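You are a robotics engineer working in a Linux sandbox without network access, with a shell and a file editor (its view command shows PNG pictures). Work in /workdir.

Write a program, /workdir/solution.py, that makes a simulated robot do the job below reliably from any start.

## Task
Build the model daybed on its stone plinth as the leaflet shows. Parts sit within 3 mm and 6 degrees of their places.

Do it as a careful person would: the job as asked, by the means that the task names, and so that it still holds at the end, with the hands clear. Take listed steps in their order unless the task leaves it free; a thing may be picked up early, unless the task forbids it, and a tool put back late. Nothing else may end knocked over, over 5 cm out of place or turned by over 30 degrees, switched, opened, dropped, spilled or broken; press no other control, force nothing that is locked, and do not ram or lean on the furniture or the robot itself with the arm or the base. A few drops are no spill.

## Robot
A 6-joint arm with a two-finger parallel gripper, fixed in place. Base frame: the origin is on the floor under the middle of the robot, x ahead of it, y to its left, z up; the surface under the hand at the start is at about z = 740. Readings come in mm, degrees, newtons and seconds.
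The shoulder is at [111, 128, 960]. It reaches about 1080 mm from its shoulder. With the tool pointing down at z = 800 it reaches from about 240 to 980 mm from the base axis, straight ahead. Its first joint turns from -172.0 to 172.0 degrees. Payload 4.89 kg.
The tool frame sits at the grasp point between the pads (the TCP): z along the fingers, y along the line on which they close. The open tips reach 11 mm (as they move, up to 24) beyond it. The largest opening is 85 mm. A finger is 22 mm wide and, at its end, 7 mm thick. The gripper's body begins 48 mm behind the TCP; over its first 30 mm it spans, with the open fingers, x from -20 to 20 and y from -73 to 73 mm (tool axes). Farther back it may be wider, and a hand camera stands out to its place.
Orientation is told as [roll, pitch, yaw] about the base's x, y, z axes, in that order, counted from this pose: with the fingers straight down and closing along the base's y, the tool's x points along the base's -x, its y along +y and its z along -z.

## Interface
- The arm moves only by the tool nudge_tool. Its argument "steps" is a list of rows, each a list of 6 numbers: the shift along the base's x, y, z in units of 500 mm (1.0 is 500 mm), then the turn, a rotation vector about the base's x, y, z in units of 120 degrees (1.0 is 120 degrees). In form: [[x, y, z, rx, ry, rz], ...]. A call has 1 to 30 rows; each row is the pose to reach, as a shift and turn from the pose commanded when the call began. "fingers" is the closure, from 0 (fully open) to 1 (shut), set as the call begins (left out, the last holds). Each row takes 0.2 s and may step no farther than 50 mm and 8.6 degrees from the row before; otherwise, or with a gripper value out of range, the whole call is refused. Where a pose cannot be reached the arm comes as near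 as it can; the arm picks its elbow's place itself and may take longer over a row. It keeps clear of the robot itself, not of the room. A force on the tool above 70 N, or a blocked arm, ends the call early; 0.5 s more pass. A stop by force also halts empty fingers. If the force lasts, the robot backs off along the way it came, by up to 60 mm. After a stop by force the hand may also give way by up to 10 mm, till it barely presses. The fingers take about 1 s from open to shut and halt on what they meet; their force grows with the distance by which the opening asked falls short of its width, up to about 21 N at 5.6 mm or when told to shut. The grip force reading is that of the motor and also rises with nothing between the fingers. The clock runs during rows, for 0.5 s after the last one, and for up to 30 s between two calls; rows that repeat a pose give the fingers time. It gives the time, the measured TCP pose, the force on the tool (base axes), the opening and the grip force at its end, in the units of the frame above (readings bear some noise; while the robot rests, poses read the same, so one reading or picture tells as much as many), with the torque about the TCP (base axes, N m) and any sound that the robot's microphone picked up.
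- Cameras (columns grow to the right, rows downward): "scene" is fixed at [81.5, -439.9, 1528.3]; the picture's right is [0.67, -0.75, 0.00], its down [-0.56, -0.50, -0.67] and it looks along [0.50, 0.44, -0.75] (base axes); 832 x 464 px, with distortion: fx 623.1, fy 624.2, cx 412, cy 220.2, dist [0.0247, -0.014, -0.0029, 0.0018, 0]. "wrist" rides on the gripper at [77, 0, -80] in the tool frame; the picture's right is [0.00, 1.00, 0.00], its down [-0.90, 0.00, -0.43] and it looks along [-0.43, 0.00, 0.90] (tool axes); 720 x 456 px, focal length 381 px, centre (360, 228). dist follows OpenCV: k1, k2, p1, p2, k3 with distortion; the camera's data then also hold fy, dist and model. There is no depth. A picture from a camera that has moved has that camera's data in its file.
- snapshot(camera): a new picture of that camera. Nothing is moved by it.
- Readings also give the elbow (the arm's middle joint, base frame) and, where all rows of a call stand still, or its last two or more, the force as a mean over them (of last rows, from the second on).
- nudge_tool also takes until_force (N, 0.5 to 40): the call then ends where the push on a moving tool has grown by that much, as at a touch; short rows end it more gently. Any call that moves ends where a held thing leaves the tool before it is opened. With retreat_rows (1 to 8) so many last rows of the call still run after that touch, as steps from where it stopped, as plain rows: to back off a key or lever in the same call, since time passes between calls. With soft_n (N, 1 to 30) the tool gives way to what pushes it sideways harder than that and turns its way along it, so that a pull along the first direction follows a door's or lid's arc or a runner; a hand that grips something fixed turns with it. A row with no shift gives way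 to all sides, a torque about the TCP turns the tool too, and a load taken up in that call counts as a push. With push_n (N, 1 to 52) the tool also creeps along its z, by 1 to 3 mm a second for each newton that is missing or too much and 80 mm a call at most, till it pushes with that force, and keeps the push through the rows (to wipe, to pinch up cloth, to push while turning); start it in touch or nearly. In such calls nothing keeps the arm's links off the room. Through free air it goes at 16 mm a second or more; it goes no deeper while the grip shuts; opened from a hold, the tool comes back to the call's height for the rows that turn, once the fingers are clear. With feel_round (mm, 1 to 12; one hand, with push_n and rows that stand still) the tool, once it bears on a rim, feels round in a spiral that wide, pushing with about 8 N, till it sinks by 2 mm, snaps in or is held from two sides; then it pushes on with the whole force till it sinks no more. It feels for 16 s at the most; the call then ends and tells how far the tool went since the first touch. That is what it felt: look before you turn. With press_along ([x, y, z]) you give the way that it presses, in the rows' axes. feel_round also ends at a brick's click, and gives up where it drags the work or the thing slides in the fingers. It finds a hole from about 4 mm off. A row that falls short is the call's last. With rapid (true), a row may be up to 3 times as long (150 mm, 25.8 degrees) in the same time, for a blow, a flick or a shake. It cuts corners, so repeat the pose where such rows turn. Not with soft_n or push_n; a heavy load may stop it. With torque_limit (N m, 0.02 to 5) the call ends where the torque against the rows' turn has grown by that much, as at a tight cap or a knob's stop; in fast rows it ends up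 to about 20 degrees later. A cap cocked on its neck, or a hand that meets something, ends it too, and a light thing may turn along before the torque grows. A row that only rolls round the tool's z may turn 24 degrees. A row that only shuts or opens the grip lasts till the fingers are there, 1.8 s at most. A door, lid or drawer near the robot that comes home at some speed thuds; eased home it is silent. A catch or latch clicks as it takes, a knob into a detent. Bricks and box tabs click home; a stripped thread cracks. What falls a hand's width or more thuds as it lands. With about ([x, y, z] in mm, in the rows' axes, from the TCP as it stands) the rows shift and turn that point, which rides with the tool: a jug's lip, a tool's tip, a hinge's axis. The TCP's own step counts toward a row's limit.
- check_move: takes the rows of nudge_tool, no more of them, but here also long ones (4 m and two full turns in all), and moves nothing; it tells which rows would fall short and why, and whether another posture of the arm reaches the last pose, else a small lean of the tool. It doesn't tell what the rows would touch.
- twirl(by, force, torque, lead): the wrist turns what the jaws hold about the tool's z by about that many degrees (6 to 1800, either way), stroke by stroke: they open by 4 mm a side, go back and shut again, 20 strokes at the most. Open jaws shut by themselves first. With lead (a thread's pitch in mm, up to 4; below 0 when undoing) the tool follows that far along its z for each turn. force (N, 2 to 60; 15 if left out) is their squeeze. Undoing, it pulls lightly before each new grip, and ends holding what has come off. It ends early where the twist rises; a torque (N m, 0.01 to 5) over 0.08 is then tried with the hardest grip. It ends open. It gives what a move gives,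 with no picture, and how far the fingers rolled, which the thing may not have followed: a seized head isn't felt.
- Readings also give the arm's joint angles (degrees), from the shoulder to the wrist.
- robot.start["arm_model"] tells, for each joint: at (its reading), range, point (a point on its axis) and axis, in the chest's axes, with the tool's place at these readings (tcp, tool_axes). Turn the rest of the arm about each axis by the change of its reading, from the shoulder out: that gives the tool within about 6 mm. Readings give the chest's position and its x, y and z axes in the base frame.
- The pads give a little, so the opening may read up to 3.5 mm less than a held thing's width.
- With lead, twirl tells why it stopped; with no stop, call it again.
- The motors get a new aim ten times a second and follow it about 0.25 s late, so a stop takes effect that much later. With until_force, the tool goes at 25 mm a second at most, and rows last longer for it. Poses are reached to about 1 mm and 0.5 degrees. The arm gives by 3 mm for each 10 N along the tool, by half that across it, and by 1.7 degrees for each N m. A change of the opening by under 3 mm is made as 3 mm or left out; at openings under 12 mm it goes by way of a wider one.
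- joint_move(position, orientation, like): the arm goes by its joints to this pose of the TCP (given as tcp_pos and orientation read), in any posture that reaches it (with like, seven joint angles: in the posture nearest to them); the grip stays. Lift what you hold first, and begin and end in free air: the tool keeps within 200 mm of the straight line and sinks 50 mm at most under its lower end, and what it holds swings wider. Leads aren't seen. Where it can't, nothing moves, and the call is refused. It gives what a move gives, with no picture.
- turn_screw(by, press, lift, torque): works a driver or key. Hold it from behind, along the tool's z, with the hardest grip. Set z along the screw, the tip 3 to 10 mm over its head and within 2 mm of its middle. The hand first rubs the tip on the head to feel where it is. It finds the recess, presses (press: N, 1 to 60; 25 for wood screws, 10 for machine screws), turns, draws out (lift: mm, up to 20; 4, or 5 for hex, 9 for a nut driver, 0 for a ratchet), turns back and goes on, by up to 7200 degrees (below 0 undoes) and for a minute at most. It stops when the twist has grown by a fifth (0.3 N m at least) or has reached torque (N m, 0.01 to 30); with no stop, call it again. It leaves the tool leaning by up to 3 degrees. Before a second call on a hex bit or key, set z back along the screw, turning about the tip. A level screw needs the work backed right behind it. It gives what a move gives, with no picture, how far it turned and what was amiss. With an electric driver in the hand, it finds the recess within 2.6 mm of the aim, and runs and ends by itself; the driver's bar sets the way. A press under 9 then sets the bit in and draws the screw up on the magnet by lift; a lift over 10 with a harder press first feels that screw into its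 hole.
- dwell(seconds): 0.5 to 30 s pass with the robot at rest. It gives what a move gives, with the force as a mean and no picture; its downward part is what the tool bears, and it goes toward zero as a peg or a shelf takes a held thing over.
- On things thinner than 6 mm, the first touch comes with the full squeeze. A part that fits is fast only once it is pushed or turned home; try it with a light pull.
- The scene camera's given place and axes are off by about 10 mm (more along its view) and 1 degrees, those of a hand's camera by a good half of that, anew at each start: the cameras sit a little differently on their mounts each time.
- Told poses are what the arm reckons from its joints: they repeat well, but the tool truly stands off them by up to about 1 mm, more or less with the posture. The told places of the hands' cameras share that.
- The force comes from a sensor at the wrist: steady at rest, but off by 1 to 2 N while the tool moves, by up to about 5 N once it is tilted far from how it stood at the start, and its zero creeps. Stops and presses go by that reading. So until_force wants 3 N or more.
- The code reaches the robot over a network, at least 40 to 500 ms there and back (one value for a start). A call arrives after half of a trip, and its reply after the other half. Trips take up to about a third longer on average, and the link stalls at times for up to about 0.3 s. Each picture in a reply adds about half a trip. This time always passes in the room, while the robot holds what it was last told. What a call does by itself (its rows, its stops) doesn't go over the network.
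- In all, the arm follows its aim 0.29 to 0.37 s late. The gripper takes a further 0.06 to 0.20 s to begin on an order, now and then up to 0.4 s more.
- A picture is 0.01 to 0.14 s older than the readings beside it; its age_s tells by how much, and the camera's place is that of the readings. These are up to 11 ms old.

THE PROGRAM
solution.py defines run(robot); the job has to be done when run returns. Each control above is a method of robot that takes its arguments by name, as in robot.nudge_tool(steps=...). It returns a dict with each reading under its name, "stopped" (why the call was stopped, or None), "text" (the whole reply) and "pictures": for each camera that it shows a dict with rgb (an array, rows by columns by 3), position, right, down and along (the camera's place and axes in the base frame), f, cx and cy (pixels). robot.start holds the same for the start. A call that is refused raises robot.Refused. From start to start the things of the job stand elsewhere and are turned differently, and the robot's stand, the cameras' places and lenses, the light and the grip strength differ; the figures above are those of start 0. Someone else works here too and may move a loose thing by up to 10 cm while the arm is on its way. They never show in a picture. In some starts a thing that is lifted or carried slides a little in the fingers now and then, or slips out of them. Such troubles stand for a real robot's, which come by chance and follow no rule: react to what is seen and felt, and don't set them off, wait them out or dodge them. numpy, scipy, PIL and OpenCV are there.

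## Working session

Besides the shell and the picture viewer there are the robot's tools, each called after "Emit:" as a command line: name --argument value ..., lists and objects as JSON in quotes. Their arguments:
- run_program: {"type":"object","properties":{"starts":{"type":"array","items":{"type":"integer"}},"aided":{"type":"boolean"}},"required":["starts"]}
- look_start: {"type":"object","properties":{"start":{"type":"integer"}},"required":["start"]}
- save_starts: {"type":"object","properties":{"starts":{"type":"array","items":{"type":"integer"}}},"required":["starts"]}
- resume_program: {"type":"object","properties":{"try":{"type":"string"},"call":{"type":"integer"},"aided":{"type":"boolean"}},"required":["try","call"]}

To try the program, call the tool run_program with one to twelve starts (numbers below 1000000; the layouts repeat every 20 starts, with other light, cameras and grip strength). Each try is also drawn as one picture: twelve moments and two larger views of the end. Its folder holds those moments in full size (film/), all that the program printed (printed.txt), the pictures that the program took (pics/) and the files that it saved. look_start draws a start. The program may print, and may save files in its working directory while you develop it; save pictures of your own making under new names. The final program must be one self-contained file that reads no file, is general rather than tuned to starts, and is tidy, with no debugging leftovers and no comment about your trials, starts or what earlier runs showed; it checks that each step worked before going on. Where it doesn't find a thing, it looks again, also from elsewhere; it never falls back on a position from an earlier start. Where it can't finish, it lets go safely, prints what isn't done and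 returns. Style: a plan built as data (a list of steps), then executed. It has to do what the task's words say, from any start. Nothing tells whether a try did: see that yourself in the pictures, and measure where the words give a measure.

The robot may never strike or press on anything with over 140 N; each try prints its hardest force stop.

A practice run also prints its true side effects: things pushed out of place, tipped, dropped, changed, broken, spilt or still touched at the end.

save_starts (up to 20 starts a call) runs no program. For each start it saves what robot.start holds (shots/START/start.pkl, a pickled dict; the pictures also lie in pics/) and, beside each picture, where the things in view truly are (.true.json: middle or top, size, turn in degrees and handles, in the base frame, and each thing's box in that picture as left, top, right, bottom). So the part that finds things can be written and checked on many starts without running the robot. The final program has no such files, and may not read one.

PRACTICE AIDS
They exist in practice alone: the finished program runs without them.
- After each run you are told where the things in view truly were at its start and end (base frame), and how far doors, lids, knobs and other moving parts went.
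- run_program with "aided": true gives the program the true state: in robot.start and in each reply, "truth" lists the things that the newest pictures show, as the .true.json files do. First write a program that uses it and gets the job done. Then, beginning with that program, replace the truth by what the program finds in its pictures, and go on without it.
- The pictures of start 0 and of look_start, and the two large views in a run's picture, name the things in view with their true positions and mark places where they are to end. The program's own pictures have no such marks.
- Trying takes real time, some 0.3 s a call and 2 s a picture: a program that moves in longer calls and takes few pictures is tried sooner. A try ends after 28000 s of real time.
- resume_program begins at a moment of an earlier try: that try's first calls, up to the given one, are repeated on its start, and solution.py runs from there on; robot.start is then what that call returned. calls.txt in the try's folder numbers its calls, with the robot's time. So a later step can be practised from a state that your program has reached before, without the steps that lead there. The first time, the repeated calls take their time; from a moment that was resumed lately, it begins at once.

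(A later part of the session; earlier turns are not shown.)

View /workdir/w/a.png

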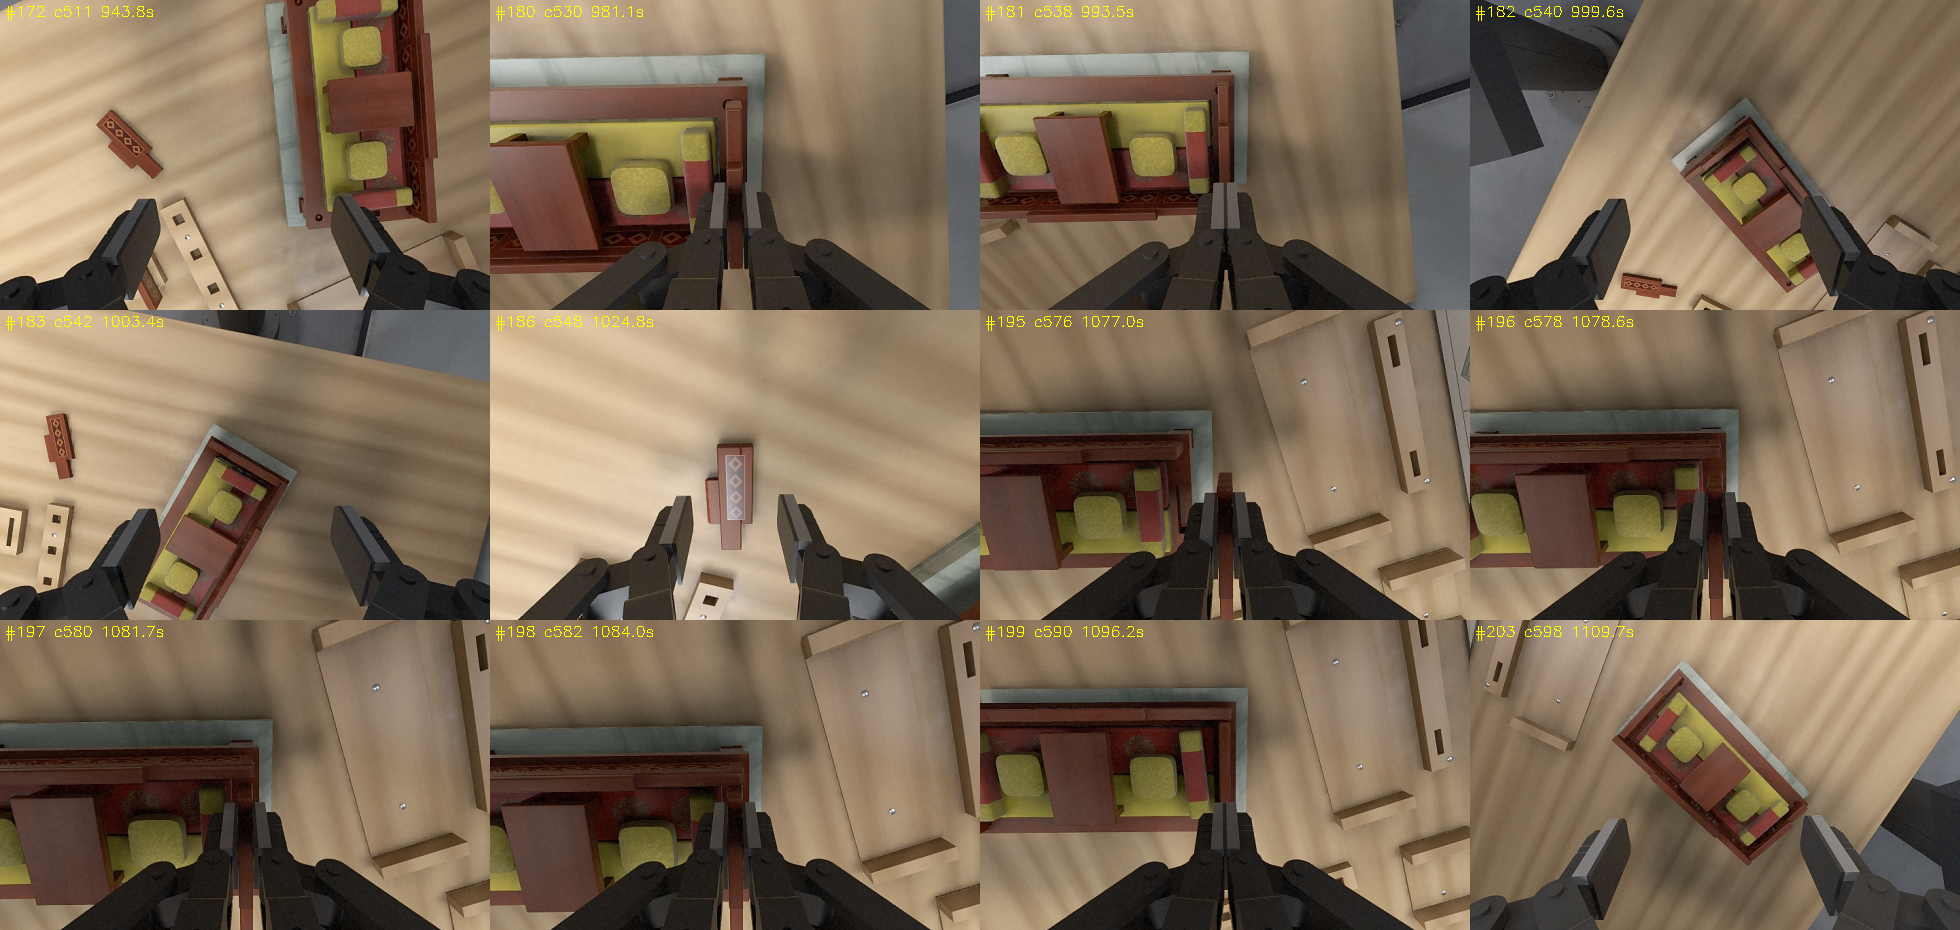

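```bash
cd /workdir && cat src/c_parts.py
```

```text
# ---------------------------------------------------------------- the kit

PIN_X, PIN_Y, BAR_X = 104.0, 45.0, 62.0
PINS = [(x, y) for x in both(PIN_X) for y in both(PIN_Y)]


def tenon(hx, hy, x=0.0):
    return stack((oblong(hx - 1, hy - 1, x), 0), (oblong(hx, hy, x), 1.5), (oblong(hx, hy, x), 10))


def valance(half, arcs, top):
    """The scalloped board under an apron."""
    span = 2 * half / arcs
    pieces = [box(both(half), both(3), (3.6, top))]
    for x in np.linspace(-half, half, arcs + 1):
        ends = [(np.clip(x + dx, -half, half), z) for dx, z in ((0, 0), (-0.3 * span, 3.6), (0.3 * span, 3.6))]
        pieces.append(Piece([(px, y, z) for px, z in ends for y in both(3)]))
    return pieces


def padded(hx, hy, height, colour, x=0.0, bevel=1.2):
    def outline(inset):
        return [p + (x, 0) for p in soft_oblong(hx - inset, hy - inset, 1.5, 1)]
    return stack((outline(bevel), 0), (outline(0), bevel), (outline(0), height - bevel),
                 (outline(bevel), height), colour=colour, rounded=True)


PLINTH = Solid([box(both(130), both(70), (0, 16), colour=STONE)],
               [rim(oblong(5.5, 5.5, x, y), 16) for x, y in PINS], spacing=3.0, sunk=15)
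PLINTH_SPACE = Solid([box(both(130), both(70), (0, 200), colour=PLAIN)])
LEG = Solid([tenon(5, 5),
             stack((oblong(9, 9), 10), (oblong(9, 9), 14), (oblong(7, 7), 17)),
             stack((oblong(7, 7), 17), (oblong(9, 9), 27), (oblong(9, 9), 40)),
             stack((circle(3.05), 40), (circle(3.05), 58), (circle(1.5), 61), rounded=True)], spacing=1.0)
SHORT_APRON = Solid([box(both(54), both(9), (12, 17)), box(both(35.5), both(9), (17, 22)),
                     *valance(35, 3, 12)],
                    [rim(circle(3.6, x), z) for x in both(PIN_Y) for z in (12, 17)], spacing=1.5)
LONG_APRON = Solid([box(both(113), both(9), (17, 22)), *valance(94, 5, 17)],
                   [rim(circle(3.6, x), z) for x in both(PIN_X) for z in (17, 22)])
FRAME = Solid([box(both(115), (s * 38, s * 56), (0, 12)) for s in (-1, 1)]
              + [box((s * 97, s * 115), both(38), (0, 12)) for s in (-1, 1)]
              + [box((x - 7, x + 7), both(38), (0, 8)) for x in (-BAR_X, 0, BAR_X)],
              [rim(circle(3.6, x, y), 12) for x, y in PINS]
              + [rim(oblong(12.5, 3, x, 47), 12) for x in both(55)]
              + [rim(oblong(3, 20.5, x, -5), 12) for x in both(106)], spacing=3.0)
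RED_PAD, YELLOW_PAD = (Solid([padded(96.5, 18.5, 12, colour)], spacing=3.0) for colour in (CLOTH, YELLOW))
BOLSTER = Solid([stack(*[(outline, z) for z in (0, 14.5)], colour=colour, rounded=True) for outline, colour in (
    (oblong(19.6, 7.6), CLOTH),
    *(([(s * x, y) for x, y in soft_oblong(34.5, 7.6, 3, 2) if x > 0] + [(s * 19.6, y) for y in both(7.6)], YELLOW)
      for s in (-1, 1)))],
    [rim([(x, y) for y in both(7)], 14.5) for x in both(19.6)], spacing=1.5)
CUSHION = Solid([stack(*[(soft_oblong(half, half, 8.2), z) for half, z in ((16, 0), (17.7, 5.5), (16.8, 11.2))],
                       colour=YELLOW, rounded=True)], spacing=1.5)
LOW_TABLE = Solid([box(both(35), both(23), (20, 24)), box(both(33), both(21), (14, 20))]
                  + [stack((oblong(3, 3, x, y), 0), (oblong(3, 3, x, y), 14))
                     for x in both(30) for y in both(18)], spacing=1.5)
BACKREST = Solid([box(both(110), both(4), (10, 39)), box(both(52), both(4), (39, 45)),
                  tenon(12, 2.5, -55), tenon(12, 2.5, 55)])
ARMREST = Solid([box(both(47), both(4), (10, 27)), box((-20, 47), both(4), (27, 36)), tenon(20, 2.5)],
                spacing=1.5)


# The bench: fixed holders, told from the middle of the backrest's one, with y toward the leaflet.
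HOLDERS = [Solid([box(both(85), both(12), (0, 12), colour=PLAIN)], sunk=11),
           Solid([box(both(114), (-120, -40), (0, 3), colour=PLAIN)]
                 + [box((s * 100, s * 114), (-120, -40), (0, 22), colour=PLAIN) for s in (-1, 1)], sunk=11),
           Solid([box((170, 279), (-55, 25), (0, 3), colour=PLAIN)]
                 + [box((x, x + 14), (-55, 25), (0, 22), colour=PLAIN) for x in (170, 265)], sunk=11),
           Solid([box((169, 201), (-302, -118), (0, 12), colour=PLAIN)],
                 [rim(oblong(5.75, 5.75, 185, y), 12) for y in (-282, -234, -186, -138)], sunk=11),
           Solid([box((236, 308), (-284, -216), (0, 12), colour=PLAIN)], sunk=11)]
# How parts stand in their holders, and the racks' outer top edges, with x pointing away from the rack.
RACKED = {'backrest': [pose((0, 0, 2))], 'armrest': [pose((x, -250, 2), turn(Z, 90)) for x in (249, 295)],
          'long apron': [pose((0, y, 5)) for y in (-55, -105)]}
LEDGES = [pose((x, y, 22), turn(Z, yaw))
          for x, y, yaw in ((-114, -80, 180), (114, -80, 0), (170, -15, 180), (279, -15, 0))]
# The parts of another kit stand to the right: a rack of posts, a roof and a base.
OTHER_KIT = Solid([box((450, 590), (-314, -234), (0, 12), colour=PLAIN),
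                   box((461, 579), (-307, -241), (0, 160), colour=PLAIN),
                   stack(*[([(520, -92) + radius * heading(a)[:2] for a in range(0, 360, 60)], z)
                           for radius, z in ((98, 0), (98, 14), (12, 70))], colour=PLAIN),
                   box((615, 860), (-340, -100), (0, 60), colour=PLAIN)])
WALLS = Solid([box((-700, -467), (-1200, 500), (0, 1500), colour=PLAIN),
               box((-700, 1500), (255, 500), (0, 1500), colour=PLAIN)])
BENCH = rim([(-455, -600), (600, -600), (600, 240), (-455, 240)], 0)
# A leaflet leans on its stand; it is told from the middle of its lower edge.
LEAFLET = Solid([stack((oblong(214, 104, 0, 98), 0), (oblong(214, 28, 0, 174), 268), colour=PLAIN)])


@dataclass(eq=False)
class Pinch:
    """A way to hold a part: the axis closed along, where the faces lie on it, and where the tips may
    be on the other two. These axes may be turned about x by a `roll`. A `rough` pinch only serves to
    set the part down better."""
    axis: int
    faces: tuple
    spots: tuple
    heights: tuple
    cost: float = 0.0
    rough: bool = False
    roll: float = 0.0


@dataclass(eq=False)
class Kind:
    """A kind of part: how many there are, its turns that look alike, and how it may lie and be held.

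    The rounder its edges, the greater the `doubt` in what a picture shows of it between the fingers;
    a `rail` shows only its edge there, and a `soft` part has no sharp outline at all. What can't be
    stood up in one go has `perches`: pairs of poses on the bench. Let go in the first, it tips into
    the second, in which it can be taken properly. `parks` are the ways to leave it on the bare table,
    the best first.
    """
    name: str
    solid: Solid
    count: int
    alike: int
    rests: list
    pinches: list
    doubt: float = 0.02
    rail: bool = False
    soft: bool = False
    perches: list = ()
    parks: list = (np.eye(3),)

    def flips(self, T):
        """A pose, and the one end for end if that is easily taken for it."""
        return [T, T @ pose(R=turn(Z, 180))] if self.alike == 1 else [T]

    def twins(self, T):
        return [T @ pose(R=turn(Z, 360 * i / self.alike)) for i in range(self.alike)]

    def nearest(self, T, other):
        """That twin of a pose which is turned most like another pose."""
        return min(self.twins(T), key=lambda twin: apart(twin, other)[1])


def rolled(*angles, about=X):
    return [turn(about, angle) for angle in angles]


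def mirrored(*values):
    return sorted({s * value for value in values for s in (-1, 1)})


def propped(height, *places):
    """Perches of a rail that lies aslant on a ledge, its foot outward; it touches at this height and place."""
    flat = np.array([-Y, Z, -X]).T
    return [[ledge @ pose(R=turn(Y, angle)) @ pose(4 * Z, flat @ turn(Z, face)) @ pose((-x, 0, -z))
             for angle, z in ((30, height), (50, 30.5))] for ledge in LEDGES for face in (0, 180) for x in places]


def teetering(apron, rolls, *places):
    """Perches of an apron that lies across its rack, rolled on to one edge of its top board."""
    top = Solid(apron.pieces[:1])
    return [[resting(top, turn(Z, yaw) @ R, place, 22) for R in rolled(roll, 0)]
            for roll in rolls for yaw in (0, 180) for place in places]


PAD_PINCHES = [Pinch(1, both(18.5), mirrored(30), (2, 5.5, 7.5)),
               Pinch(1, both(18.5), mirrored(0, 50, 70), (5.5, 7.5), 1)]
KINDS = {kind.name: kind for kind in (
    Kind('seat frame', FRAME, 1, 1, rolled(0),
         [Pinch(0, both(7), mirrored(0), (1.8, 3.5)), Pinch(0, both(7), mirrored(15), (1.8, 3.5), 1)]),
    Kind('red pad', RED_PAD, 1, 2, rolled(0), PAD_PINCHES, doubt=0.6),
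    Kind('yellow pad', YELLOW_PAD, 1, 2, rolled(0), PAD_PINCHES, doubt=0.6),
    Kind('long apron', LONG_APRON, 2, 2, rolled(0, 71, 180),
         [Pinch(1, both(9), mirrored(40), (11, 15)), Pinch(1, both(9), mirrored(0, 20, 60, 75), (11, 15), 1),
          Pinch(1, both(9), mirrored(0, 40, 75), (20,), 1, rough=True),
          Pinch(1, both(3), mirrored(19, 56), (8, 11), 0.5, rough=True),
          *(Pinch(2, (-0.4, 23.2), mirrored(19, 56), (-1.2 * s,), 1, rough=True, roll=19 * s) for s in (-1, 1))],
         perches=teetering(LONG_APRON, both(50), (0, -80)), parks=rolled(71, 119)),
    Kind('backrest', BACKREST, 1, 2, rolled(0, 90, 40),
         [Pinch(1, both(4), mirrored(45), (24, 29)), Pinch(1, both(4), mirrored(0, 60), (24, 29), 1),
          Pinch(2, (10, 45), mirrored(0, 25), mirrored(1, 2.5), rough=True),
          Pinch(2, (10, 39), mirrored(82, 100), mirrored(1, 2.5), 1, rough=True)],
         rail=True, perches=propped(30, -20, 20), parks=rolled(90)),
    Kind('low table', LOW_TABLE, 1, 2, rolled(0, 90, 180),
         [Pinch(1, both(23), mirrored(0, 15), (12, 16)), Pinch(0, both(35), mirrored(0, 10), (12, 16), 0.2),
          Pinch(0, both(35), range(-18, 19, 6), (12, 16, 20), 1, rough=True),
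          Pinch(0, both(33), range(-18, 19, 6), (8, 11, 14, 17), 1, rough=True)],
         parks=rolled(0, 90, 180)),
    Kind('short apron', SHORT_APRON, 2, 2, rolled(0, 63, 90, 180),
         [Pinch(1, both(9), mirrored(0, 10, 22), (9, 12, 15)),
          Pinch(0, both(35.25), range(-14, 15, 2), range(-6, 34, 2), 1, rough=True)],
         perches=teetering(SHORT_APRON, mirrored(0, 30, 50), (224.5, -15)), parks=rolled(0, 90, 180)),
    Kind('armrest', ARMREST, 2, 1, rolled(0, 90, -90, 40, -40),
         [Pinch(1, both(4), (0, 10, 20, 33), (16, 24, 30)), Pinch(1, both(4), (0, 10, 20, 33), (28,), 1),
          Pinch(1, both(4), (-35, -20), (16, 20), 0.5),
          Pinch(2, (10, 36), (33, 37), mirrored(1, 2.5), rough=True),
          Pinch(2, (10, 27), (-33, -37), mirrored(1, 2.5), 0.5, rough=True),
          Pinch(0, (-20, 47), range(-8, 9, 2), range(30, 45, 2), 1, rough=True)],
         rail=True, perches=propped(27, -23), parks=rolled(90, -90)),
    Kind('bolster', BOLSTER, 2, 2, rolled(0),
         [Pinch(1, both(8), mirrored(0, 12, 24), (3, 6)), Pinch(0, both(35), mirrored(0), (3, 6), 0.5, rough=True),
          Pinch(1, both(8), mirrored(0, 12, 24, 36), (6, 9, 11), 1, rough=True),
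          Pinch(0, both(35), mirrored(0, 6), (6, 9, 11), 1, rough=True)],
         soft=True),
    Kind('cushion', CUSHION, 2, 4, rolled(0),
         [Pinch(axis, both(17.85), mirrored(0, 5), (3, 5)) for axis in (0, 1)]
         + [Pinch(axis, both(17.85), mirrored(0, 5, 10), (5, 7, 8.5, 10), 1, rough=True) for axis in (0, 1)],
         soft=True),
    Kind('leg', LEG, 4, 4, rolled(0, 55, 90, about=Y),
         [Pinch(axis, both(9), mirrored(0, 4, 8), (19, 24, 29, 33)) for axis in (0, 1)],
         parks=rolled(0, 90, about=Y)))}
```

```bash
cd /workdir && cat src/h_grip.py src/i_plan.py
```

```text
# ---------------------------------------------------------------- choosing a grip

HOVER = 60.0
STEEPEST = 62.0


@dataclass(eq=False)
class Grip:
    """The tool's pose in the frame of the part that it holds. In an `edgy` grip the part may swing round."""
    tool: np.ndarray
    width: float
    cost: float
    edgy: bool = False

    def holds(self, gap):
        return gap > 4 if self.edgy else abs(gap + 0.5 - self.width) < 3


@dataclass
class Move:
    """A thing, the grip to take it by and the pose to leave it in; it is let go `drop` above that."""
    cost: float
    thing: Thing
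    grip: Grip
    goal: np.ndarray
    take_gap: float
    leave_gap: float
    drop: float


@functools.cache
def grips_of(kind, rough):
    """The grips, rough or not, in which the pads get a fair hold of a part."""
    solid, grips = kind.solid, []
    centre = solid.skin(3.0).mean(0)
    for pinch in [pinch for pinch in kind.pinches if pinch.rough == rough]:
        axes = turn(X, pinch.roll).T
        closing, (other, up) = axes[pinch.axis], np.delete(axes, pinch.axis, axis=0)
        width = np.ptp(pinch.faces)
        pads = np.array([(x, y, tip_reach(width) - z) for y in both(width / 2 - 1.3)
                         for x in np.arange(-10, 11, 2.0) for z in np.arange(0.5, 30)])
        behind_tips = pads[:, 2] < tip_reach(width) - 2
        fingers = Solid(finger_pieces(round(width + 3))).skin(2.5)
        for lean, side in itertools.product(range(-180, 180, 10), (0, 180)):
            R = turn(closing, lean) @ np.array([np.cross(up, closing), closing, -up]).T @ turn(Z, side)
            for spot, height in itertools.product(pinch.spots, pinch.heights):
                tool = pose(np.mean(pinch.faces) * closing + spot * other + height * up - tip_reach(width) * R[:, 2], R)
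                touching = solid.distance(carry(tool, pads)) < 0
                area, deep = (part.reshape(2, -1).sum(1).min() for part in (touching, touching & behind_tips))
                if area >= 7 and deep >= 2 and solid.distance(carry(tool, fingers)).min() > 0.8:
                    lever = np.linalg.norm(np.cross(carry(tool, pads[touching]).mean(0) - centre, closing))
                    facing = 0.004 * spot * (other @ R[:, 0])
                    grips.append(Grip(tool, width, pinch.cost + 12 / area + lever / 100 - facing))
    return grips


def edgy_grips(thing, relief):
    """Grips on whatever edges a part offers as it lies, where friction will hold them."""
    solid, grips = thing.kind.solid, []
    points = carry(thing.pose, np.vstack([solid.skin(2.0), solid.edge_samples()[0]]))
    yaws = bearing(thing.pose[:3, :3] @ solid.lengthwise) + np.arange(0, 360, 45 if solid.radius < 45 else 90)
    for yaw, lean, roll in itertools.product(yaws, mirrored(0, 20, 40), mirrored(0, 10, 20, 35)):
        R = upright(np.zeros(3), yaw, lean)[:3, :3] @ turn(X, roll)
        local = points @ R
        for x in np.arange(local[:, 0].min(), local[:, 0].max(), 9):
            strip = local[np.abs(local[:, 0] - x) < 11]
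            for tip in strip[:, 2].min() + np.arange(4, min(np.ptp(strip[:, 2]) + 4, 36), 1.5):
                held = strip[strip[:, 2] < tip]
                low, high = held[:, 1].min(), held[:, 1].max()
                tips = np.array([(x + dx, y, tip) for dx in both(11) for y in (low - 7, low, high, high + 7)])
                if relief.over(tips @ R.T, 0).min() < 1 or high - low > 76:
                    break
                inner = held[(held[:, 2] < tip - 1.5) & (np.abs(held[:, 0] - x) < 9.5)]
                a, b = (inner[np.abs(inner[:, 1] - side) < 0.4][:, ::2] for side in (low, high))
                if len(a) and len(b) and high - low > 5:
                    askew = np.degrees(np.arctan2(np.linalg.norm(a[:, None] - b, axis=2).min(), high - low))
                    tool = pose(R @ (x, (low + high) / 2, tip - tip_reach(high - low)), R)
                    bite = tip - max(a[:, 1].min(), b[:, 1].min())
                    cost = askew / 15 + abs(x - local[:, 0].mean()) / 30 + 2 / bite
                    grips += [Grip(inverse(thing.pose) @ tool, high - low, cost, True)] * int(askew < 28)
    return grips


def way_out(tool):
    """The way nearest to straight up in which the open jaws can leave a part; also for a stack of poses."""
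    closing = tool[..., :3, 1]
    return unit(Z - closing * closing[..., 2:])


def reach_cost(kin, chart, tools, fine=False):
    """The cost of having the tool at these poses and over them; infinite where the arm can't.

    Upright tools with level jaws cost least. For `fine` work the camera has to look down from above.
    """
    tilt = np.degrees(np.arccos(np.clip(-tools[:, 2, 2], -1, 1)))
    allowed = (tilt < 36) & (tools[:, 2, 0] > -0.35) if fine else tilt < STEEPEST
    for rise in (0, HOVER + 15):
        lifted = tools.copy()
        lifted[:, :3, 3] += rise * way_out(tools)
        allowed &= kin.reaches(lifted, chart)
    q = kin.solve(lifted)[0]
    cost = ((tilt / 35) ** 2 + tilt / 50 + np.abs(tools[:, 2, 1])
            + ramp(-q[:, 2], -35, -12) + 0.4 * ramp(np.abs(q[:, 5]), 120, 169))
    return np.where(allowed, cost, np.inf)


def jaw_room(relief, solid, T, grip, spares):
    """The cheapest opening at which the hand can come down on a part or leave it: (cost, opening)."""
    tool = T @ grip.tool
    way = way_out(tool)
    passed = [shifted(tool, rise * way) for rise in ((0,) if way[2] > 0.995 else (0, 12, 30, HOVER))]
    shut = relief.tightness(tool, hand_skin(round(grip.width)))
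    best = np.inf, None
    for spare, cost in spares:
        gap = min(round(grip.width + spare), 85)
        if shut + cost < best[0]:
            cost += max(shut, *(relief.tightness(P, hand_skin(gap)) for P in passed))
            hand = carry(grip.tool, hand_skin(gap, 4.0))
            hand = hand[np.linalg.norm(hand - solid.middle, axis=1) < solid.radius + 45]
            if cost < best[0] and all(solid.distance(hand + rise * way @ T[:3, :3]).min() > 0.8
                                      for rise in (0, 6, 14, 26, 40)):
                best = cost, gap
    return best


TAKING, LEAVING = ((18, 0), (12, 0.15), (7, 0.5)), ((12, 0), (6, 0.2))


def plan_move(kin, room, thing, goals, drops=(0,), without=(), limit=np.inf, rough=None):
    """The best way to bring a thing to one of some poses, or None. Things in `without` count as gone.

    If it need not be done finely, the `rough` grips that may be used as well are given.
    """
    solid, grips = thing.kind.solid, grips_of(thing.kind, False) + (rough or [])
    tools, chart = np.array([grip.tool for grip in grips]), room.chart(thing, *without)
    costs = reach_cost(kin, chart, thing.pose @ tools) + [grip.cost for grip in grips]
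    usable = np.flatnonzero(np.isfinite(costs))
    if not len(usable) or not len(goals):
        return None
    costs = costs[usable, None] + np.array([reach_cost(kin, chart, goal @ tools[usable], rough is None)
                                            for goal in goals]).T

    @functools.cache
    def relief(x, y):
        return room.close_up(np.array([x, y]), thing, *without)

    @functools.cache
    def taking(grip):
        return jaw_room(relief(*thing.middle[:2]), solid, thing.pose, grip, TAKING)

    best = None
    for index in np.argsort(costs, axis=None):
        row, column = np.unravel_index(index, costs.shape)
        grip, goal = grips[usable[row]], goals[column]
        if costs[row, column] >= limit:
            break
        take_cost, take_gap = taking(grip)
        for drop in drops:
            cost = costs[row, column] + take_cost + 0.4 * drop
            if cost < limit:
                there = relief(*np.round(carry(goal, solid.middle)[:2], -1))
                leave_cost, leave_gap = jaw_room(there, solid, shifted(goal, drop * Z), grip, LEAVING)
                if cost + leave_cost < limit:
                    limit = cost + leave_cost
                    best = Move(limit, thing, grip, goal, take_gap, leave_gap, drop)
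    return best


def plan_parking(kin, room, thing, without=()):
    """A way to put a thing on a perch or a free spot, if may be so that it can be got further from there."""
    kind = thing.kind
    step = thing.built or next(step for step in room.open_steps(PLAN) if step.kind is kind)
    seats, gone = kind.twins(room.seat_of(step)), [thing, *without, *filter(room.on_plinth, room.loose())]
    others = [solid for solid in room.solids(thing, *without) if solid[0] not in HOLDERS]
    drops, rough = (0, 5, 10, 15) if kind.perches else (0,), grips_of(kind, True)
    better = [T for T, rest in (room.bench @ np.array(perch) for perch in kind.perches)
              if not near_by(kind.solid, T, others, 10)
              and plan_move(kin, room, Thing(kind, rest), seats, step.drops, gone)]
    move, fallback = plan_move(kin, room, thing, better, drops, without, rough=rough), None
    if move:
        return move
    for R in kind.parks:
        stage = goals = room.free_places(thing, R)
        while move := plan_move(kin, room, thing, goals, drops, without, rough=rough):
            parked, fallback = Thing(kind, move.goal), fallback or move
            if (plan_move(kin, room, parked, seats, step.drops, gone)
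                    or plan_move(kin, room, parked, better, drops, gone, rough=rough)):
                return move
            goals = [T for T in goals if apart(T, move.goal)[1] > 1]
        better += stage
    return fallback


def plan_rescue(kin, room, thing, without=()):
    """A way to take a thing anyhow and lay it on a free spot, tipped so that it falls toward its best side.

    Not for a firmly seated one: pulled askew it would jam, and lift the model.
    """
    kind, R = thing.kind, thing.pose[:3, :3]
    if thing.built and thing.built.firm:
        return None
    grips = grips_of(kind, True) + edgy_grips(thing, room.close_up(thing.middle, thing, *without))
    best = max((kind.parks[0][2] * (s, s, 1) for s in (-1, 1)), key=lambda up: up @ R[2])
    axis = unit(np.cross(best, R[2]) + 0.02 * kind.solid.lengthwise)
    wrong = np.degrees(np.arccos(np.clip(best @ R[2], -1, 1)))
    for angle in sorted({min(wrong, most) for most in (100, 58, 35, 0)}, reverse=True):
        goals = room.free_places(thing, R @ turn(axis, angle), 3)
        if move := plan_move(kin, room, thing, goals, (0, 5, 10), without, rough=grips):
            return move
    return None


def plan_shove(kin, room, thing):
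    """A way to bring a flat thing sideways into the clear with the open finger tips, or None.

    They push it from behind or, where there is no room for that, drag a long one by its top. Given
    are the tool's first pose, its shift, the opening, and whether it drags.
    """
    solid, relief, chart = thing.kind.solid, room.close_up(thing.middle, thing), room.chart(thing)
    (end, side, top), best = solid.high, (np.inf, None)
    gap = min(round(0.8 * end), 70)
    hand, manners = hand_skin(gap), (False, True) if end > 50 else (False,)
    if top > 16 or slope(thing.pose[:3, 2]) > 5:
        return None
    for drags, way, lean, camera, length in itertools.product(
            manners, both(unit(thing.pose[:3, 1] * (1, 1, 0))), (0, 15, 25, 35, 45), (0, 180), (20, 30, 45)):
        R = turn(np.cross(Z, way), lean) @ turn(Z, bearing(way) + camera) @ DOWN
        points = hand @ R.T
        points[:, 2] += (height := (top if drags else 2.5) - points[:, 2].min())
        behind = (points[points[:, 2] < top + drags] @ way).max() + (-8 if drags else side + 3)
        start = pose(thing.middle * (1, 1, 0) + (TABLE + height) * Z - behind * way, R)
        swept = [shifted(start, way * (length + 3) * t) for t in (0, 0.5, 1)]
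        there = shifted(thing.pose, length * way)
        cost = (reach_cost(kin, chart, np.array(swept)).max() + max(relief.tightness(T, hand) for T in swept)
                + relief.tightness(shifted(there, 2 * Z), solid.skin(4.0)) + 3 * drags - length / 200)
        if cost < best[0]:
            cost += min(grip.cost + jaw_room(relief, solid, there, grip, TAKING)[0]
                        for grip in grips_of(thing.kind, False) if grip.tool[2, 2] < -0.999)
            if cost < best[0]:
                best = cost, (start, length * way, gap, drags)
    return best[1]


# ---------------------------------------------------------------- the plan

@dataclass(eq=False)
class Step:
    """One part to put in. Its place is in the plinth's frame, with y toward the daybed's back.

    It slides in over its last `depth` mm. Where the fingers can't follow it all the way, it is let
    go from one of the heights in `drops` and then pressed home. A `firm` part has no play. It counts
    as in if it comes to bear less than `slack` above its place. To pass a tall neighbour, it comes
    down by a `detour` along y. A pad is `tucked` in end first, and may then be slid `aside` along y
    till it meets the frame. A part is `spread` along x once it is in, to make room for a `snug` one,
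    which just fits between two such.
    """
    name: str
    place: tuple
    yaw: float = 0.0
    depth: float = 0.0
    drops: tuple = (0.0,)
    firm: bool = False
    slack: float = 4.5
    detour: float = 0.0
    tucked: bool = False
    aside: float = 0.0
    spread: float = 0.0
    snug: bool = False

    @property
    def kind(self):
        return KINDS[self.name]

    @property
    def seat(self):
        return pose(self.place, turn(Z, self.yaw))


# The aprons are set outward on their pins, so that they clear one another's shoulders.
PLAN = [
    *(Step('leg', (x, y, 6), depth=10, firm=True) for x, y in PINS),
    *(Step('short apron', (s * (PIN_X + 0.4), 0, 34), yaw=90, depth=21, firm=True, spread=2.2 * s) for s in (-1, 1)),
    *(Step('long apron', (0, y, 34), depth=17, firm=True, slack=2.5, snug=True) for y in both(PIN_Y + 0.6)),
    Step('seat frame', (0, 0, 56), depth=11, firm=True, slack=2.5),
    Step('yellow pad', (0, -19.3, 64), depth=4, slack=1.5, tucked=True, aside=-2.0),
    Step('red pad', (0, 18.6, 64), depth=12, drops=(5.8,), slack=1.5, tucked=True),
    *(Step('bolster', (x, 0, 76), yaw=90, slack=9) for x in both(86)),
    Step('low table', (0, 0, 76), yaw=90, slack=9),
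    *(Step('cushion', (x, 0, 76), slack=9) for x in both(50)),
    Step('backrest', (0, 47, 58), depth=10, firm=True, slack=6),
    *(Step('armrest', (x, -5, 58), yaw=90, depth=10, drops=(0, 5.5), firm=True, slack=3, detour=-4)
      for x in both(106)),
]

# Looks at the plinth that calibrate the camera: turn from its bearing, elevation, distance.
CALIBRATION = [(-100, 65, 270), (-60, 85, 250), (0, 50, 290), (20, 88, 240), (90, 60, 270), (120, 85, 250)]
# Sets of close looks at a point, used in turn: turn from its bearing, elevation.
CLOSE_LOOKS = [((-70, 76), (0, 86), (70, 76), (0, 58)), ((-100, 70), (-35, 60), (35, 86), (95, 66)),
               ((-60, 62), (-20, 86), (40, 60), (110, 76))]
# Places on the bench to look at in a survey, with the elevation to look from.
SURVEY = ([(x, -370, 85) for x in range(-330, 331, 165)] + [(x, -220, 85) for x in range(330, -331, -165)]
          + [(-330, 60, 75)] + [(x, -70, 85) for x in range(-330, 331, 165)] + [(330, 60, 75)])
```

```bash
cd /workdir && cat src/j_eyes.py; grep -n "def tightness" -A16 src/*.py; grep -n "def same_pose" -A14 src/*.py
```

```text
# ---------------------------------------------------------------- doing the job

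TRIES = 16
MISFIT = 0.6  # px by which the views of a calibration may disagree
UNSEEN = Solid([box((-300, 1300), (-1200, 900), (TABLE, TABLE + 70), colour=PLAIN)]), np.eye(4)


class Moved(Trouble):
    """Something near a point, perhaps a built part that is now suspect, is not where it was believed to be."""

    def __init__(self, text, point, suspect=None):
        super().__init__(text)
        self.point, self.suspect = point, suspect


class Eyes:
    """Takes the hand to where it can see, and keeps the room up to date."""

    def __init__(self, arm):
        self.arm, self.room, self.surveys = arm, Room(None), 0
        self.directions, self.hunches, self.doubted = itertools.cycle(CLOSE_LOOKS), [], []
        self.gauge_views, self.misfit, self.faintest = [], MISFIT, 0.2
        self.room.clutter = [UNSEEN]

    def travel(self, goal, opening=None, load=None):
        """Goes over to a pose. The load is a held thing and its pose in the tool frame."""
        if not self.try_travel(goal, opening, load):
            raise Trouble('there is no clear way')

    def try_travel(self, goal, opening, load=None):
        """Where there is no direct way, the hand first draws back into the open and sets its fingers there."""
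        ahead = bearing((goal if self.room.plinth is None else self.room.plinth)[:3, 3])
        hub = upright(520 * heading(ahead) + (TABLE + 280) * Z, ahead)
        if self.take_route(goal, hub, opening, load):
            return True
        log('  !withdraw', self.arm.aim[:3, 3], goal[:3, 3])  #DBG
        self.take_route(hub, hub, None, load, anyhow=True)
        self.arm.follow([self.arm.aim] * 5, opening)
        return self.take_route(goal, hub, opening, load)

    def take_route(self, goal, hub, opening, load, anyhow=False):
        arm, room = self.arm, self.room
        body = [hand_skin(round(gap), 6.0) for gap in (arm.gap, arm.gap if opening is None else opening)]
        if load:
            body.append(carry(load[1], load[0].kind.solid.skin(6.0)))
        chart, body = room.chart(*(load or ())[:1]), np.vstack(body).astype(np.float32)
        path = route(arm, chart, goal, body, hub, anyhow)
        if path is None:
            return False
        if not arm.follow(path + [goal], opening):
            log('  !travel', step_between(goal, arm.pose), arm.force, arm.reply['text'][:300])  #DBG
            raise Trouble('the arm was stopped on its way')
        arm.aim = arm.pose
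        return True

    def look_at(self, point, distance, azimuth, elevation):
        """A view of a point, from about that direction; None if the hand can't get there."""
        arm, chart = self.arm, self.room.chart()
        outward = bearing(point)
        for farther, lower, swing in itertools.product((0, 50, 110), (0, 8, 16, 26), (0, 0.5, 1)):
            T = aimed(point, distance + farther, azimuth + swing * wrapped(outward - azimuth), elevation - lower)
            if (arm.kin.reaches(T[None], chart)[0] and chart.headroom([T], hand_skin(85, 6.0), 16)[0] > 16
                    and self.try_travel(T, 85)):
                return arm.look()
        return None

    def look_round(self, point, distance, directions):
        views = [self.look_at(point, distance, bearing(point) + turned, elevation) for turned, elevation in directions]
        return [view for view in views if view]

    def spot_plinth_from(self, lookouts):
        """The plinth's rough pose, from the first of some lookouts that shows it whole."""
        for point in lookouts:
            for distance in (450, 380, 420):
                view = self.look_at(point, distance, bearing(point), 82)
                plinth, whole = spot_plinth(view) if view else (None, False)
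                if plinth is None:
                    break
                point = plinth[:3, 3]
                if whole and distance != 450:
                    return plinth, view
        raise Trouble('the plinth is not to be seen')

    def find_plinth(self):
        """Finds the plinth where the scene camera is aimed, and calibrates the hand camera on it."""
        scene = self.arm.robot.start['pictures']['scene']
        aim = scene['position'] + scene['along'] * (TABLE - scene['position'][2]) / scene['along'][2]
        aim = aim - 80 * heading(bearing(aim))
        plinth, view = self.spot_plinth_from([turn(Z, swing) @ aim for swing in (0, -20, 10, -40)])
        top = plinth[:3, 3] + 16 * Z
        views = [view] + [self.look_at(top, distance, bearing(top) + turned, elevation)
                          for turned, elevation, distance in CALIBRATION]
        views = [view for view in views if view]
        if not self.gauge(views, plinth, (20, 14, 10, 8, 4, 3, 2, 2, 2)):
            raise Trouble('the pictures of the plinth disagree')
        self.room.plinth, self.gauge_views = by_veins(self.room.plinth, views), views

    def gauge(self, views, plinth, reaches):
        """Calibrates on the plinth. If the views disagree, nothing changes but that a little more may pass next."""
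        before = self.arm.camera.seat, self.arm.offsets
        plinth, misfit = calibrate(self.arm, views, plinth, reaches)
        log('plinth', plinth[:3, 3], bearing(plinth[:3, 0]), 'misfit', misfit, 'seat', step_between(np.eye(4), self.arm.camera.seat) * (1, 1, 1, 57, 57, 57), 'offsets', np.degrees(self.arm.offsets))  #DBG
        if misfit < self.misfit:
            self.room.plinth = levelled(plinth)
            return True
        self.arm.correct(*before, views)
        self.misfit *= 1.1
        return False

    def find_bench(self):
        """Finds the bench's holders by the rails that stand in them."""
        room, views = self.room, []
        centre = room.plinth[:3, 3]
        for swings, ahead in (((-40, 0, 30), 230), ((-75, -20, 15), 160)):
            for swing in swings:
                azimuth = bearing(centre) + swing
                views.append(self.look_at(centre + ahead * heading(azimuth), 400, azimuth, 64))
            views = [view for view in views if view]
            room.bench = locate_bench(views, centre)
            if room.bench is not None:
                break
        else:
            raise Trouble('the holders are not to be seen')
        self.gauge_views = self.gauge_views + views
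        room.holders = [(solid, room.bench) for solid in HOLDERS]
        room.clutter = [UNSEEN, (WALLS, room.bench), (OTHER_KIT, room.bench), (LEAFLET, room.bench @ pose((0, 40, 0)))]

    def survey(self):
        """Looks over the whole bench for the loose parts, each time from other angles.

        The first time, its far views refine the calibration: they tell the camera's roll from the plinth's turn.
        """
        room = self.room
        turned, lower = ((0, 0), (35, 12), (-35, 12))[self.surveys % 3]
        self.surveys += 1
        azimuth = bearing(room.bench[:3, 1]) + turned
        views = [self.look_at(carry(room.bench, np.array([x, y, 0])), 380, azimuth, elevation - lower)
                 for x, y, elevation in SURVEY]
        views = [view for view in views if view]
        if self.gauge_views:
            self.gauge(self.gauge_views + views, room.plinth, FINE)
            self.gauge_views = []
        group = [(solid, np.eye(4)) for solid in HOLDERS]
        room.bench = fit(group, room.bench, views, SLIDING, FINE)
        room.holders = [(solid, room.bench) for solid in HOLDERS]
        leaflets = find_leaflets(views, room.bench) or [c for c in room.clutter if c[0] is LEAFLET]
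        room.clutter = [(WALLS, room.bench), (OTHER_KIT, room.bench), *leaflets]
        corners = carry(room.bench, BENCH)
        self.take_stock(views, Grid(corners.min(0), corners.max(0), 3.0))

    def look_again(self, point, suspect=None):
        """Looks closely round a point where things may not be as believed."""
        room = self.room
        point = np.array([*point[:2], min(around(point, 20, 4.0).relief(room.solids()).mean() + 10, TABLE + 80)])
        views, built = self.look_round(point, 300, next(self.directions)), []
        if np.linalg.norm(point - room.plinth[:3, 3]) < 170:
            self.sight_model(views)
            built = [thing for thing in room.things if thing.built and (thing is suspect or not thing.built.depth)]
        self.take_stock(views, around(point, 210, 3.0), built, suspect)

    def hunt(self, kind):
        """Looks farther afield while a part of a kind is missing. In the end a faint trace on the model will do."""
        room, self.hunches = self.room, []
        if room.missing(kind):
            self.look_again(room.plinth[:3, 3])
        if room.missing(kind):
            self.survey()
        hunches = [hunch for hunch in self.hunches if hunch[0].kind is kind]
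        if room.missing(kind) and hunches:
            room.things.append(max(hunches, key=rating)[0])

    def check(self, thing, views, tolerance):
        """Corrects by some views what is believed of a thing. It takes good grounds to count a built one as loose.

        A loose one that fits but poorly is put in doubt, to be searched for anew.
        """
        room, kind = self.room, thing.kind
        solids = near_by(*thing.placed, room.solids(thing))
        T, score = pin_down(kind, kind.flips(thing.pose), views, solids, thorough=not thing.built)
        log('  check', kind.name, thing.middle, step_between(thing.pose, T) * (1, 1, 1, 57, 57, 57), score)  #DBG
        if thing.built:
            seat = kind.nearest(room.seat_of(thing.built), thing.pose)
            seated = likeness(alone(kind.solid), seat, best_views(kind.solid, seat, views), solids)
            log('    seated', seated, step_between(seat, T) * (1, 1, 1, 57, 57, 57))  #DBG
            if room.in_place(thing.built, T, tolerance) and score > FAINT:
                room.reseat(thing, T if score > SURE else thing.pose)
                return
            if seated > max(score - 0.12, FAINT) or (score > FAINT and room.engaged(thing.built, T)):
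                return
            thing.built = None
        thing.pose = room.settled(kind, T)
        if score < room.least_likeness(thing):
            room.things.remove(thing)
        elif score < clear_likeness(kind) and not room.on_plinth(thing):
            room.things.remove(thing)
            self.doubted.append((thing, score))

    def take_stock(self, views, grid, built=(), suspect=None):
        """Checks the loose things in a patch against views, then some built ones, and looks for missing ones."""
        room = self.room
        points = grid.points(*np.indices(grid.shape))
        for things in (room.loose(), built):
            count, self.doubted = len(room.things), []
            for thing in things:
                inside = ((thing.middle > points[0, 0]) & (thing.middle < points[-1, -1]))[:2].all()
                if inside and len(best_views(*thing.placed, views)) >= 3:
                    self.check(thing, views, 2.0 if thing is suspect else 2.8)
            if things is not built or len(room.things) < count:
                self.find_missing(views, grid)
        log('  missing', [kind.name for kind in KINDS.values() if room.missing(kind)])  #DBG

    def find_missing(self, views, grid):
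        """Searches a patch of the table by colour, and then the model by edges."""
        room = self.room
        hull = Hull(views, [thing.placed for thing in room.things] + [(OTHER_KIT, room.bench)])
        allowed = grid.relief(room.clutter) < TABLE + 5
        for kind in filter(room.missing, KINDS.values()):
            rivals = [(thing.pose, score) for thing, score in self.doubted if thing.kind is kind]
            for T, score in search(kind, room.missing(kind), hull, grid, allowed, room.solids(), rivals):
                room.things.append(Thing(kind, room.settled(kind, T)))
                hull.explain(kind.solid, T)
                log('  found', kind.name, room.things[-1].middle, round(bearing(T[:3, 0])), 'tilt', round(slope(T[:3, 2])), score)  #DBG
        views = best_views(PLINTH, room.plinth, views, 4)
        for kind in filter(room.missing, KINDS.values()) if len(views) > 2 else ():
            known = [(PLINTH, room.plinth)] + [thing.placed for thing in room.things if room.on_plinth(thing)]
            T, score = comb(kind, views, known, room.plinth)
            log('  combed', kind.name, carry(T, kind.solid.middle), round(bearing(T[:3, 0])), 'tilt', round(slope(T[:3, 2])), score)  #DBG
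            if score > TRACED:
                room.things.append(Thing(kind, T))
            elif score > HINTED:
                self.hunches.append((Thing(kind, T), score))

    def sight_model(self, views, held=None, reaches=()):
        """Brings the plinth, with all that is built on it, to where the views show it."""
        room = self.room
        firm = [thing for thing in room.things if thing.built and thing.built.firm]
        group = alone(PLINTH) + [(thing.kind.solid, inverse(room.plinth) @ thing.pose) for thing in firm]
        others = near_by(PLINTH, room.plinth, [t.placed for t in room.things if t not in firm and t is not held], 70)
        others += [held.placed] if held else []
        T, score = refit(group, [fit(group, room.plinth, views, SLIDING, reaches, others)], views, SLIDING, others)
        log('    model', step_between(room.plinth, T)[:3], apart(room.plinth, T)[1], score)  #DBG
        if score < (self.faintest if max(apart(room.plinth, T)) < 2.5 else 0.3):
            return False
        room.move_model(T)
        return True

    def find_model(self):
        """Finds the plinth anew, after it seemed to have moved. If it has not, fainter views of it will do."""
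        room = self.room
        centre = room.plinth[:3, 3]
        views = self.look_round(centre, 380, ((-40, 80), (40, 80)))
        if not self.sight_model(views):
            plinth, _ = self.spot_plinth_from([centre, turn(Z, -15) @ centre])
            room.move_model(min((plinth, plinth @ pose(R=turn(Z, 180))), key=lambda T: apart(T, room.plinth)[1]))
            views = self.look_round(plinth[:3, 3], 300, ((-40, 80), (40, 80)))
            if not self.sight_model(views, reaches=(20, 14, 10)):
                raise Trouble('the plinth is not to be seen')
        elif np.linalg.norm(room.plinth[:3, 3] - centre) < 2:
            self.faintest /= 2


src/f_find.py:79:    def tightness(self, T, points):
src/f_find.py-80-        """The cost of bringing a body straight down to a pose; infinite if it would touch."""
src/f_find.py-81-        world = carry(T, points)
src/f_find.py-82-        return next((cost for margin, cost in ((6, 0), (3, 0.4), (1.2, 1.2))
src/f_find.py-83-                     if self.over(world, margin).min() > 1.0), np.inf)
src/f_find.py-84-
src/f_find.py-85-
src/f_find.py-86-def spot_plinth(view):
src/f_find.py-87-    """The pose of the largest patch of stone in a view, and whether it has the plinth's size."""
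src/f_find.py-88-    grid = Grid((-200, -900), (1000, 700), 2.5)
src/f_find.py-89-    stone = grid.warp(view, view.unmasked(2), TABLE + 14)[..., 0] > 0.5
src/f_find.py-90-    stone = cv2.morphologyEx(stone.astype(np.uint8), cv2.MORPH_OPEN, np.ones((5, 5), np.uint8))
src/f_find.py-91-    count, labels, stats, _ = cv2.connectedComponentsWithStats(stone)
src/f_find.py-92-    found = []
src/f_find.py-93-    for label in range(1, count):
src/f_find.py-94-        points = grid.points(*np.nonzero(labels == label))[:, :2].astype(np.float32)
src/f_find.py-95-        (x, y), size, angle = cv2.minAreaRect(points)
src/f_find.py:181:def same_pose(kind, A, B, distance, angle):
src/f_find.py-182-    middle = pose(kind.solid.middle)
src/f_find.py-183-    return any(np.all(np.less(apart(A @ middle, twin @ middle), (distance, angle))) for twin in kind.twins(B))
src/f_find.py-184-
src/f_find.py-185-
src/f_find.py-186-def best_views(solid, T, views, count=5):
src/f_find.py-187-    """Views that show a solid well, from directions as different as may be."""
src/f_find.py-188-    points = carry(T, solid.corners)
src/f_find.py-189-    middle = carry(T, solid.middle)
src/f_find.py-190-    rated = []
src/f_find.py-191-    for view in views:
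src/f_find.py-192-        sight = view.place[:3, 3] - middle
src/f_find.py-193-        shown = view.shows(view.project(points)[0]).mean()
src/f_find.py-194-        if shown > 0.3:
src/f_find.py-195-            rated.append((shown ** 2 / np.linalg.norm(sight), unit(sight), view))
```

```bash
cd /workdir && python3 w/t77.py 2>&1 | head -70; cat w/res.py; grep -n "def finger_pieces" -A16 src/*.py
```

```text
('0, 0, 28', '5.5') 33 inward mean 0.38 sd 0.73 [1.3 1.3 1.3 1.5 2.4]
('0, 0, 30', '5.5') 87 inward mean -0.16 sd 0.48 [0.7 0.8 0.9 0.9 1.3]
('33, 0, 30', '5.5') 2 inward mean -0.25 sd 0.13 [-0.4 -0.1]
('33, 0, 28', '5.5') 3 inward mean 0.08 sd 0.37 [-0.3 -0.1  0.6]
('10, 0, 30', '5.5') 5 inward mean -0.09 sd 0.50 [-0.7 -0.6  0.1  0.3  0.5]
('10, 0, 28', '5.5') 2 inward mean 1.29 sd 0.79 [0.5 2.1]
low table 66 rms 0.63
    1.2781619094890442 066_start212 0 [-1.2  0.3]
    1.1617683498462879 048_start179 0 [0.9 0.8]
    1.1228387394292076 052_start183 0 [-1.1  0. ]
    1.0937142184727195 050_start177 0 [-0.1 -1.1]
    1.0756262822279934 052_start181 0 [ 1.1 -0.1]
    1.0045422708392568 047_start163 0 [-0.7 -0.7]
bolster 132 rms 0.82
    2.392080617141035 066_start212 1 [-2.4 -0.1]
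    2.098794196013045 065_start204 1 [-2.1 -0.3]
    1.9911412306676184 044_start158 -1 [0.7 1.9]
    1.5935865712716817 043_start162 -1 [-0.3  1.6]
    1.5647505650961397 042_start147 -1 [ 1.5 -0.3]
    1.5103189732281799 043_start159 1 [-0.1 -1.5]
cushion 132 rms 0.83
    2.1135855917780866 042_start144 -1 [2.  0.8]
    1.8746069736517108 042_start150 1 [-1.9  0.1]
    1.8347421438120124 042_start150 -1 [-1.8 -0.2]
    1.6160051160898312 044_start158 1 [ 1.3 -1. ]
    1.610401908979001 050_start177 1 [ 0.5 -1.5]
    1.5982513261510354 055_start189 1 [-1.6  0.2]
# res.py RUN n [python lines]: builds solution.py that resumes after look n
exec(open('/workdir/w/rv.py').read().split("if __name__")[0])
import base64,subprocess
R=Run(sys.argv[1]); n=int(sys.argv[2]); d=dict(R.S[n+1]); d['told']=None
calls=[l.split() for l in open(R.dir+'/calls.txt')]
call=[int(c[0]) for c in calls if c[-1]=='snapshot'][n-1]
src='\n'.join(sys.argv[3:])+'\n'+open('/workdir/w/chaos.py').read()+f'''
import base64
def run(robot):
    d=pickle.loads(base64.b64decode({base64.b64encode(pickle.dumps(d))!r}))
    b=Builder(robot); _B.append(b); room=b.room; b.arm.correct(d['seat'],d.get('offsets',np.zeros(2)),[]); b.arm.camera.tint=d['tint']; b.eyes.surveys=1
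    room.plinth,room.bench=d['plinth'],d['bench']; S=room.bench
    room.things=[Thing(KINDS[k],T,None if i is None else PLAN[i]) for k,T,i in d['things']]
    room.holders=[(h,S) for h in HOLDERS]; room.clutter=[(WALLS,S),(OTHER_KIT,S),(LEAFLET,S@pose((0,40,0)))]
    b.eyes.find_plinth=b.eyes.find_bench=lambda: None
    survey=b.eyes.survey
    def once(): b.eyes.survey=survey
    b.eyes.survey=once
    if 'STOP' in globals(): del PLAN[STOP:]
    b.build(); log('END')
'''
open('/tmp/res_extra.py','w').write(src)
subprocess.run(['/workdir/build.sh','w/dbg.py','/tmp/res_extra.py']); print(os.path.basename(R.dir),'call',call,'t',R.S[n]['t'])
src/d_vision.py:9:def finger_pieces(gap):
src/d_vision.py-10-    h, e = gap / 2, tip_reach(gap)
src/d_vision.py-11-    knuckle = (np.interp(gap, (0, 25, 55, 85), (48, 57, 58, 59.5)),
src/d_vision.py-12-               np.interp(gap, (0, 25, 55, 85), (-61.5, -66.6, -75, -84)))
src/d_vision.py-13-
src/d_vision.py-14-    def link(side, a, b, radius, half):
src/d_vision.py-15-        ends = [p for end in (a, b) for p in circle(radius, *end, sides=6)]
src/d_vision.py-16-        return Piece([(x, side * y, z) for x in both(half) for y, z in ends], PLAIN)
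src/d_vision.py-17-
src/d_vision.py-18-    pieces = []
src/d_vision.py-19-    for side in (-1, 1):
src/d_vision.py-20-        pieces += [box(both(11), (side * h, side * (h + 7)), (e - 38, e), colour=PLAIN),
src/d_vision.py-21-                   box(both(9), (side * (h + 7), side * (h + 13.5)), (e - 40, e - 5), colour=PLAIN),
src/d_vision.py-22-                   link(side, (h + 8, e - 45), (h + 24, e - 49), 7.5, 15),
src/d_vision.py-23-                   link(side, (h + 24, e - 49), knuckle, 7.5, 15),
src/d_vision.py-24-                   link(side, (h + 8, e - 45), (13, -80), 7.0, 19.5)]
src/d_vision.py-25-    return pieces
```

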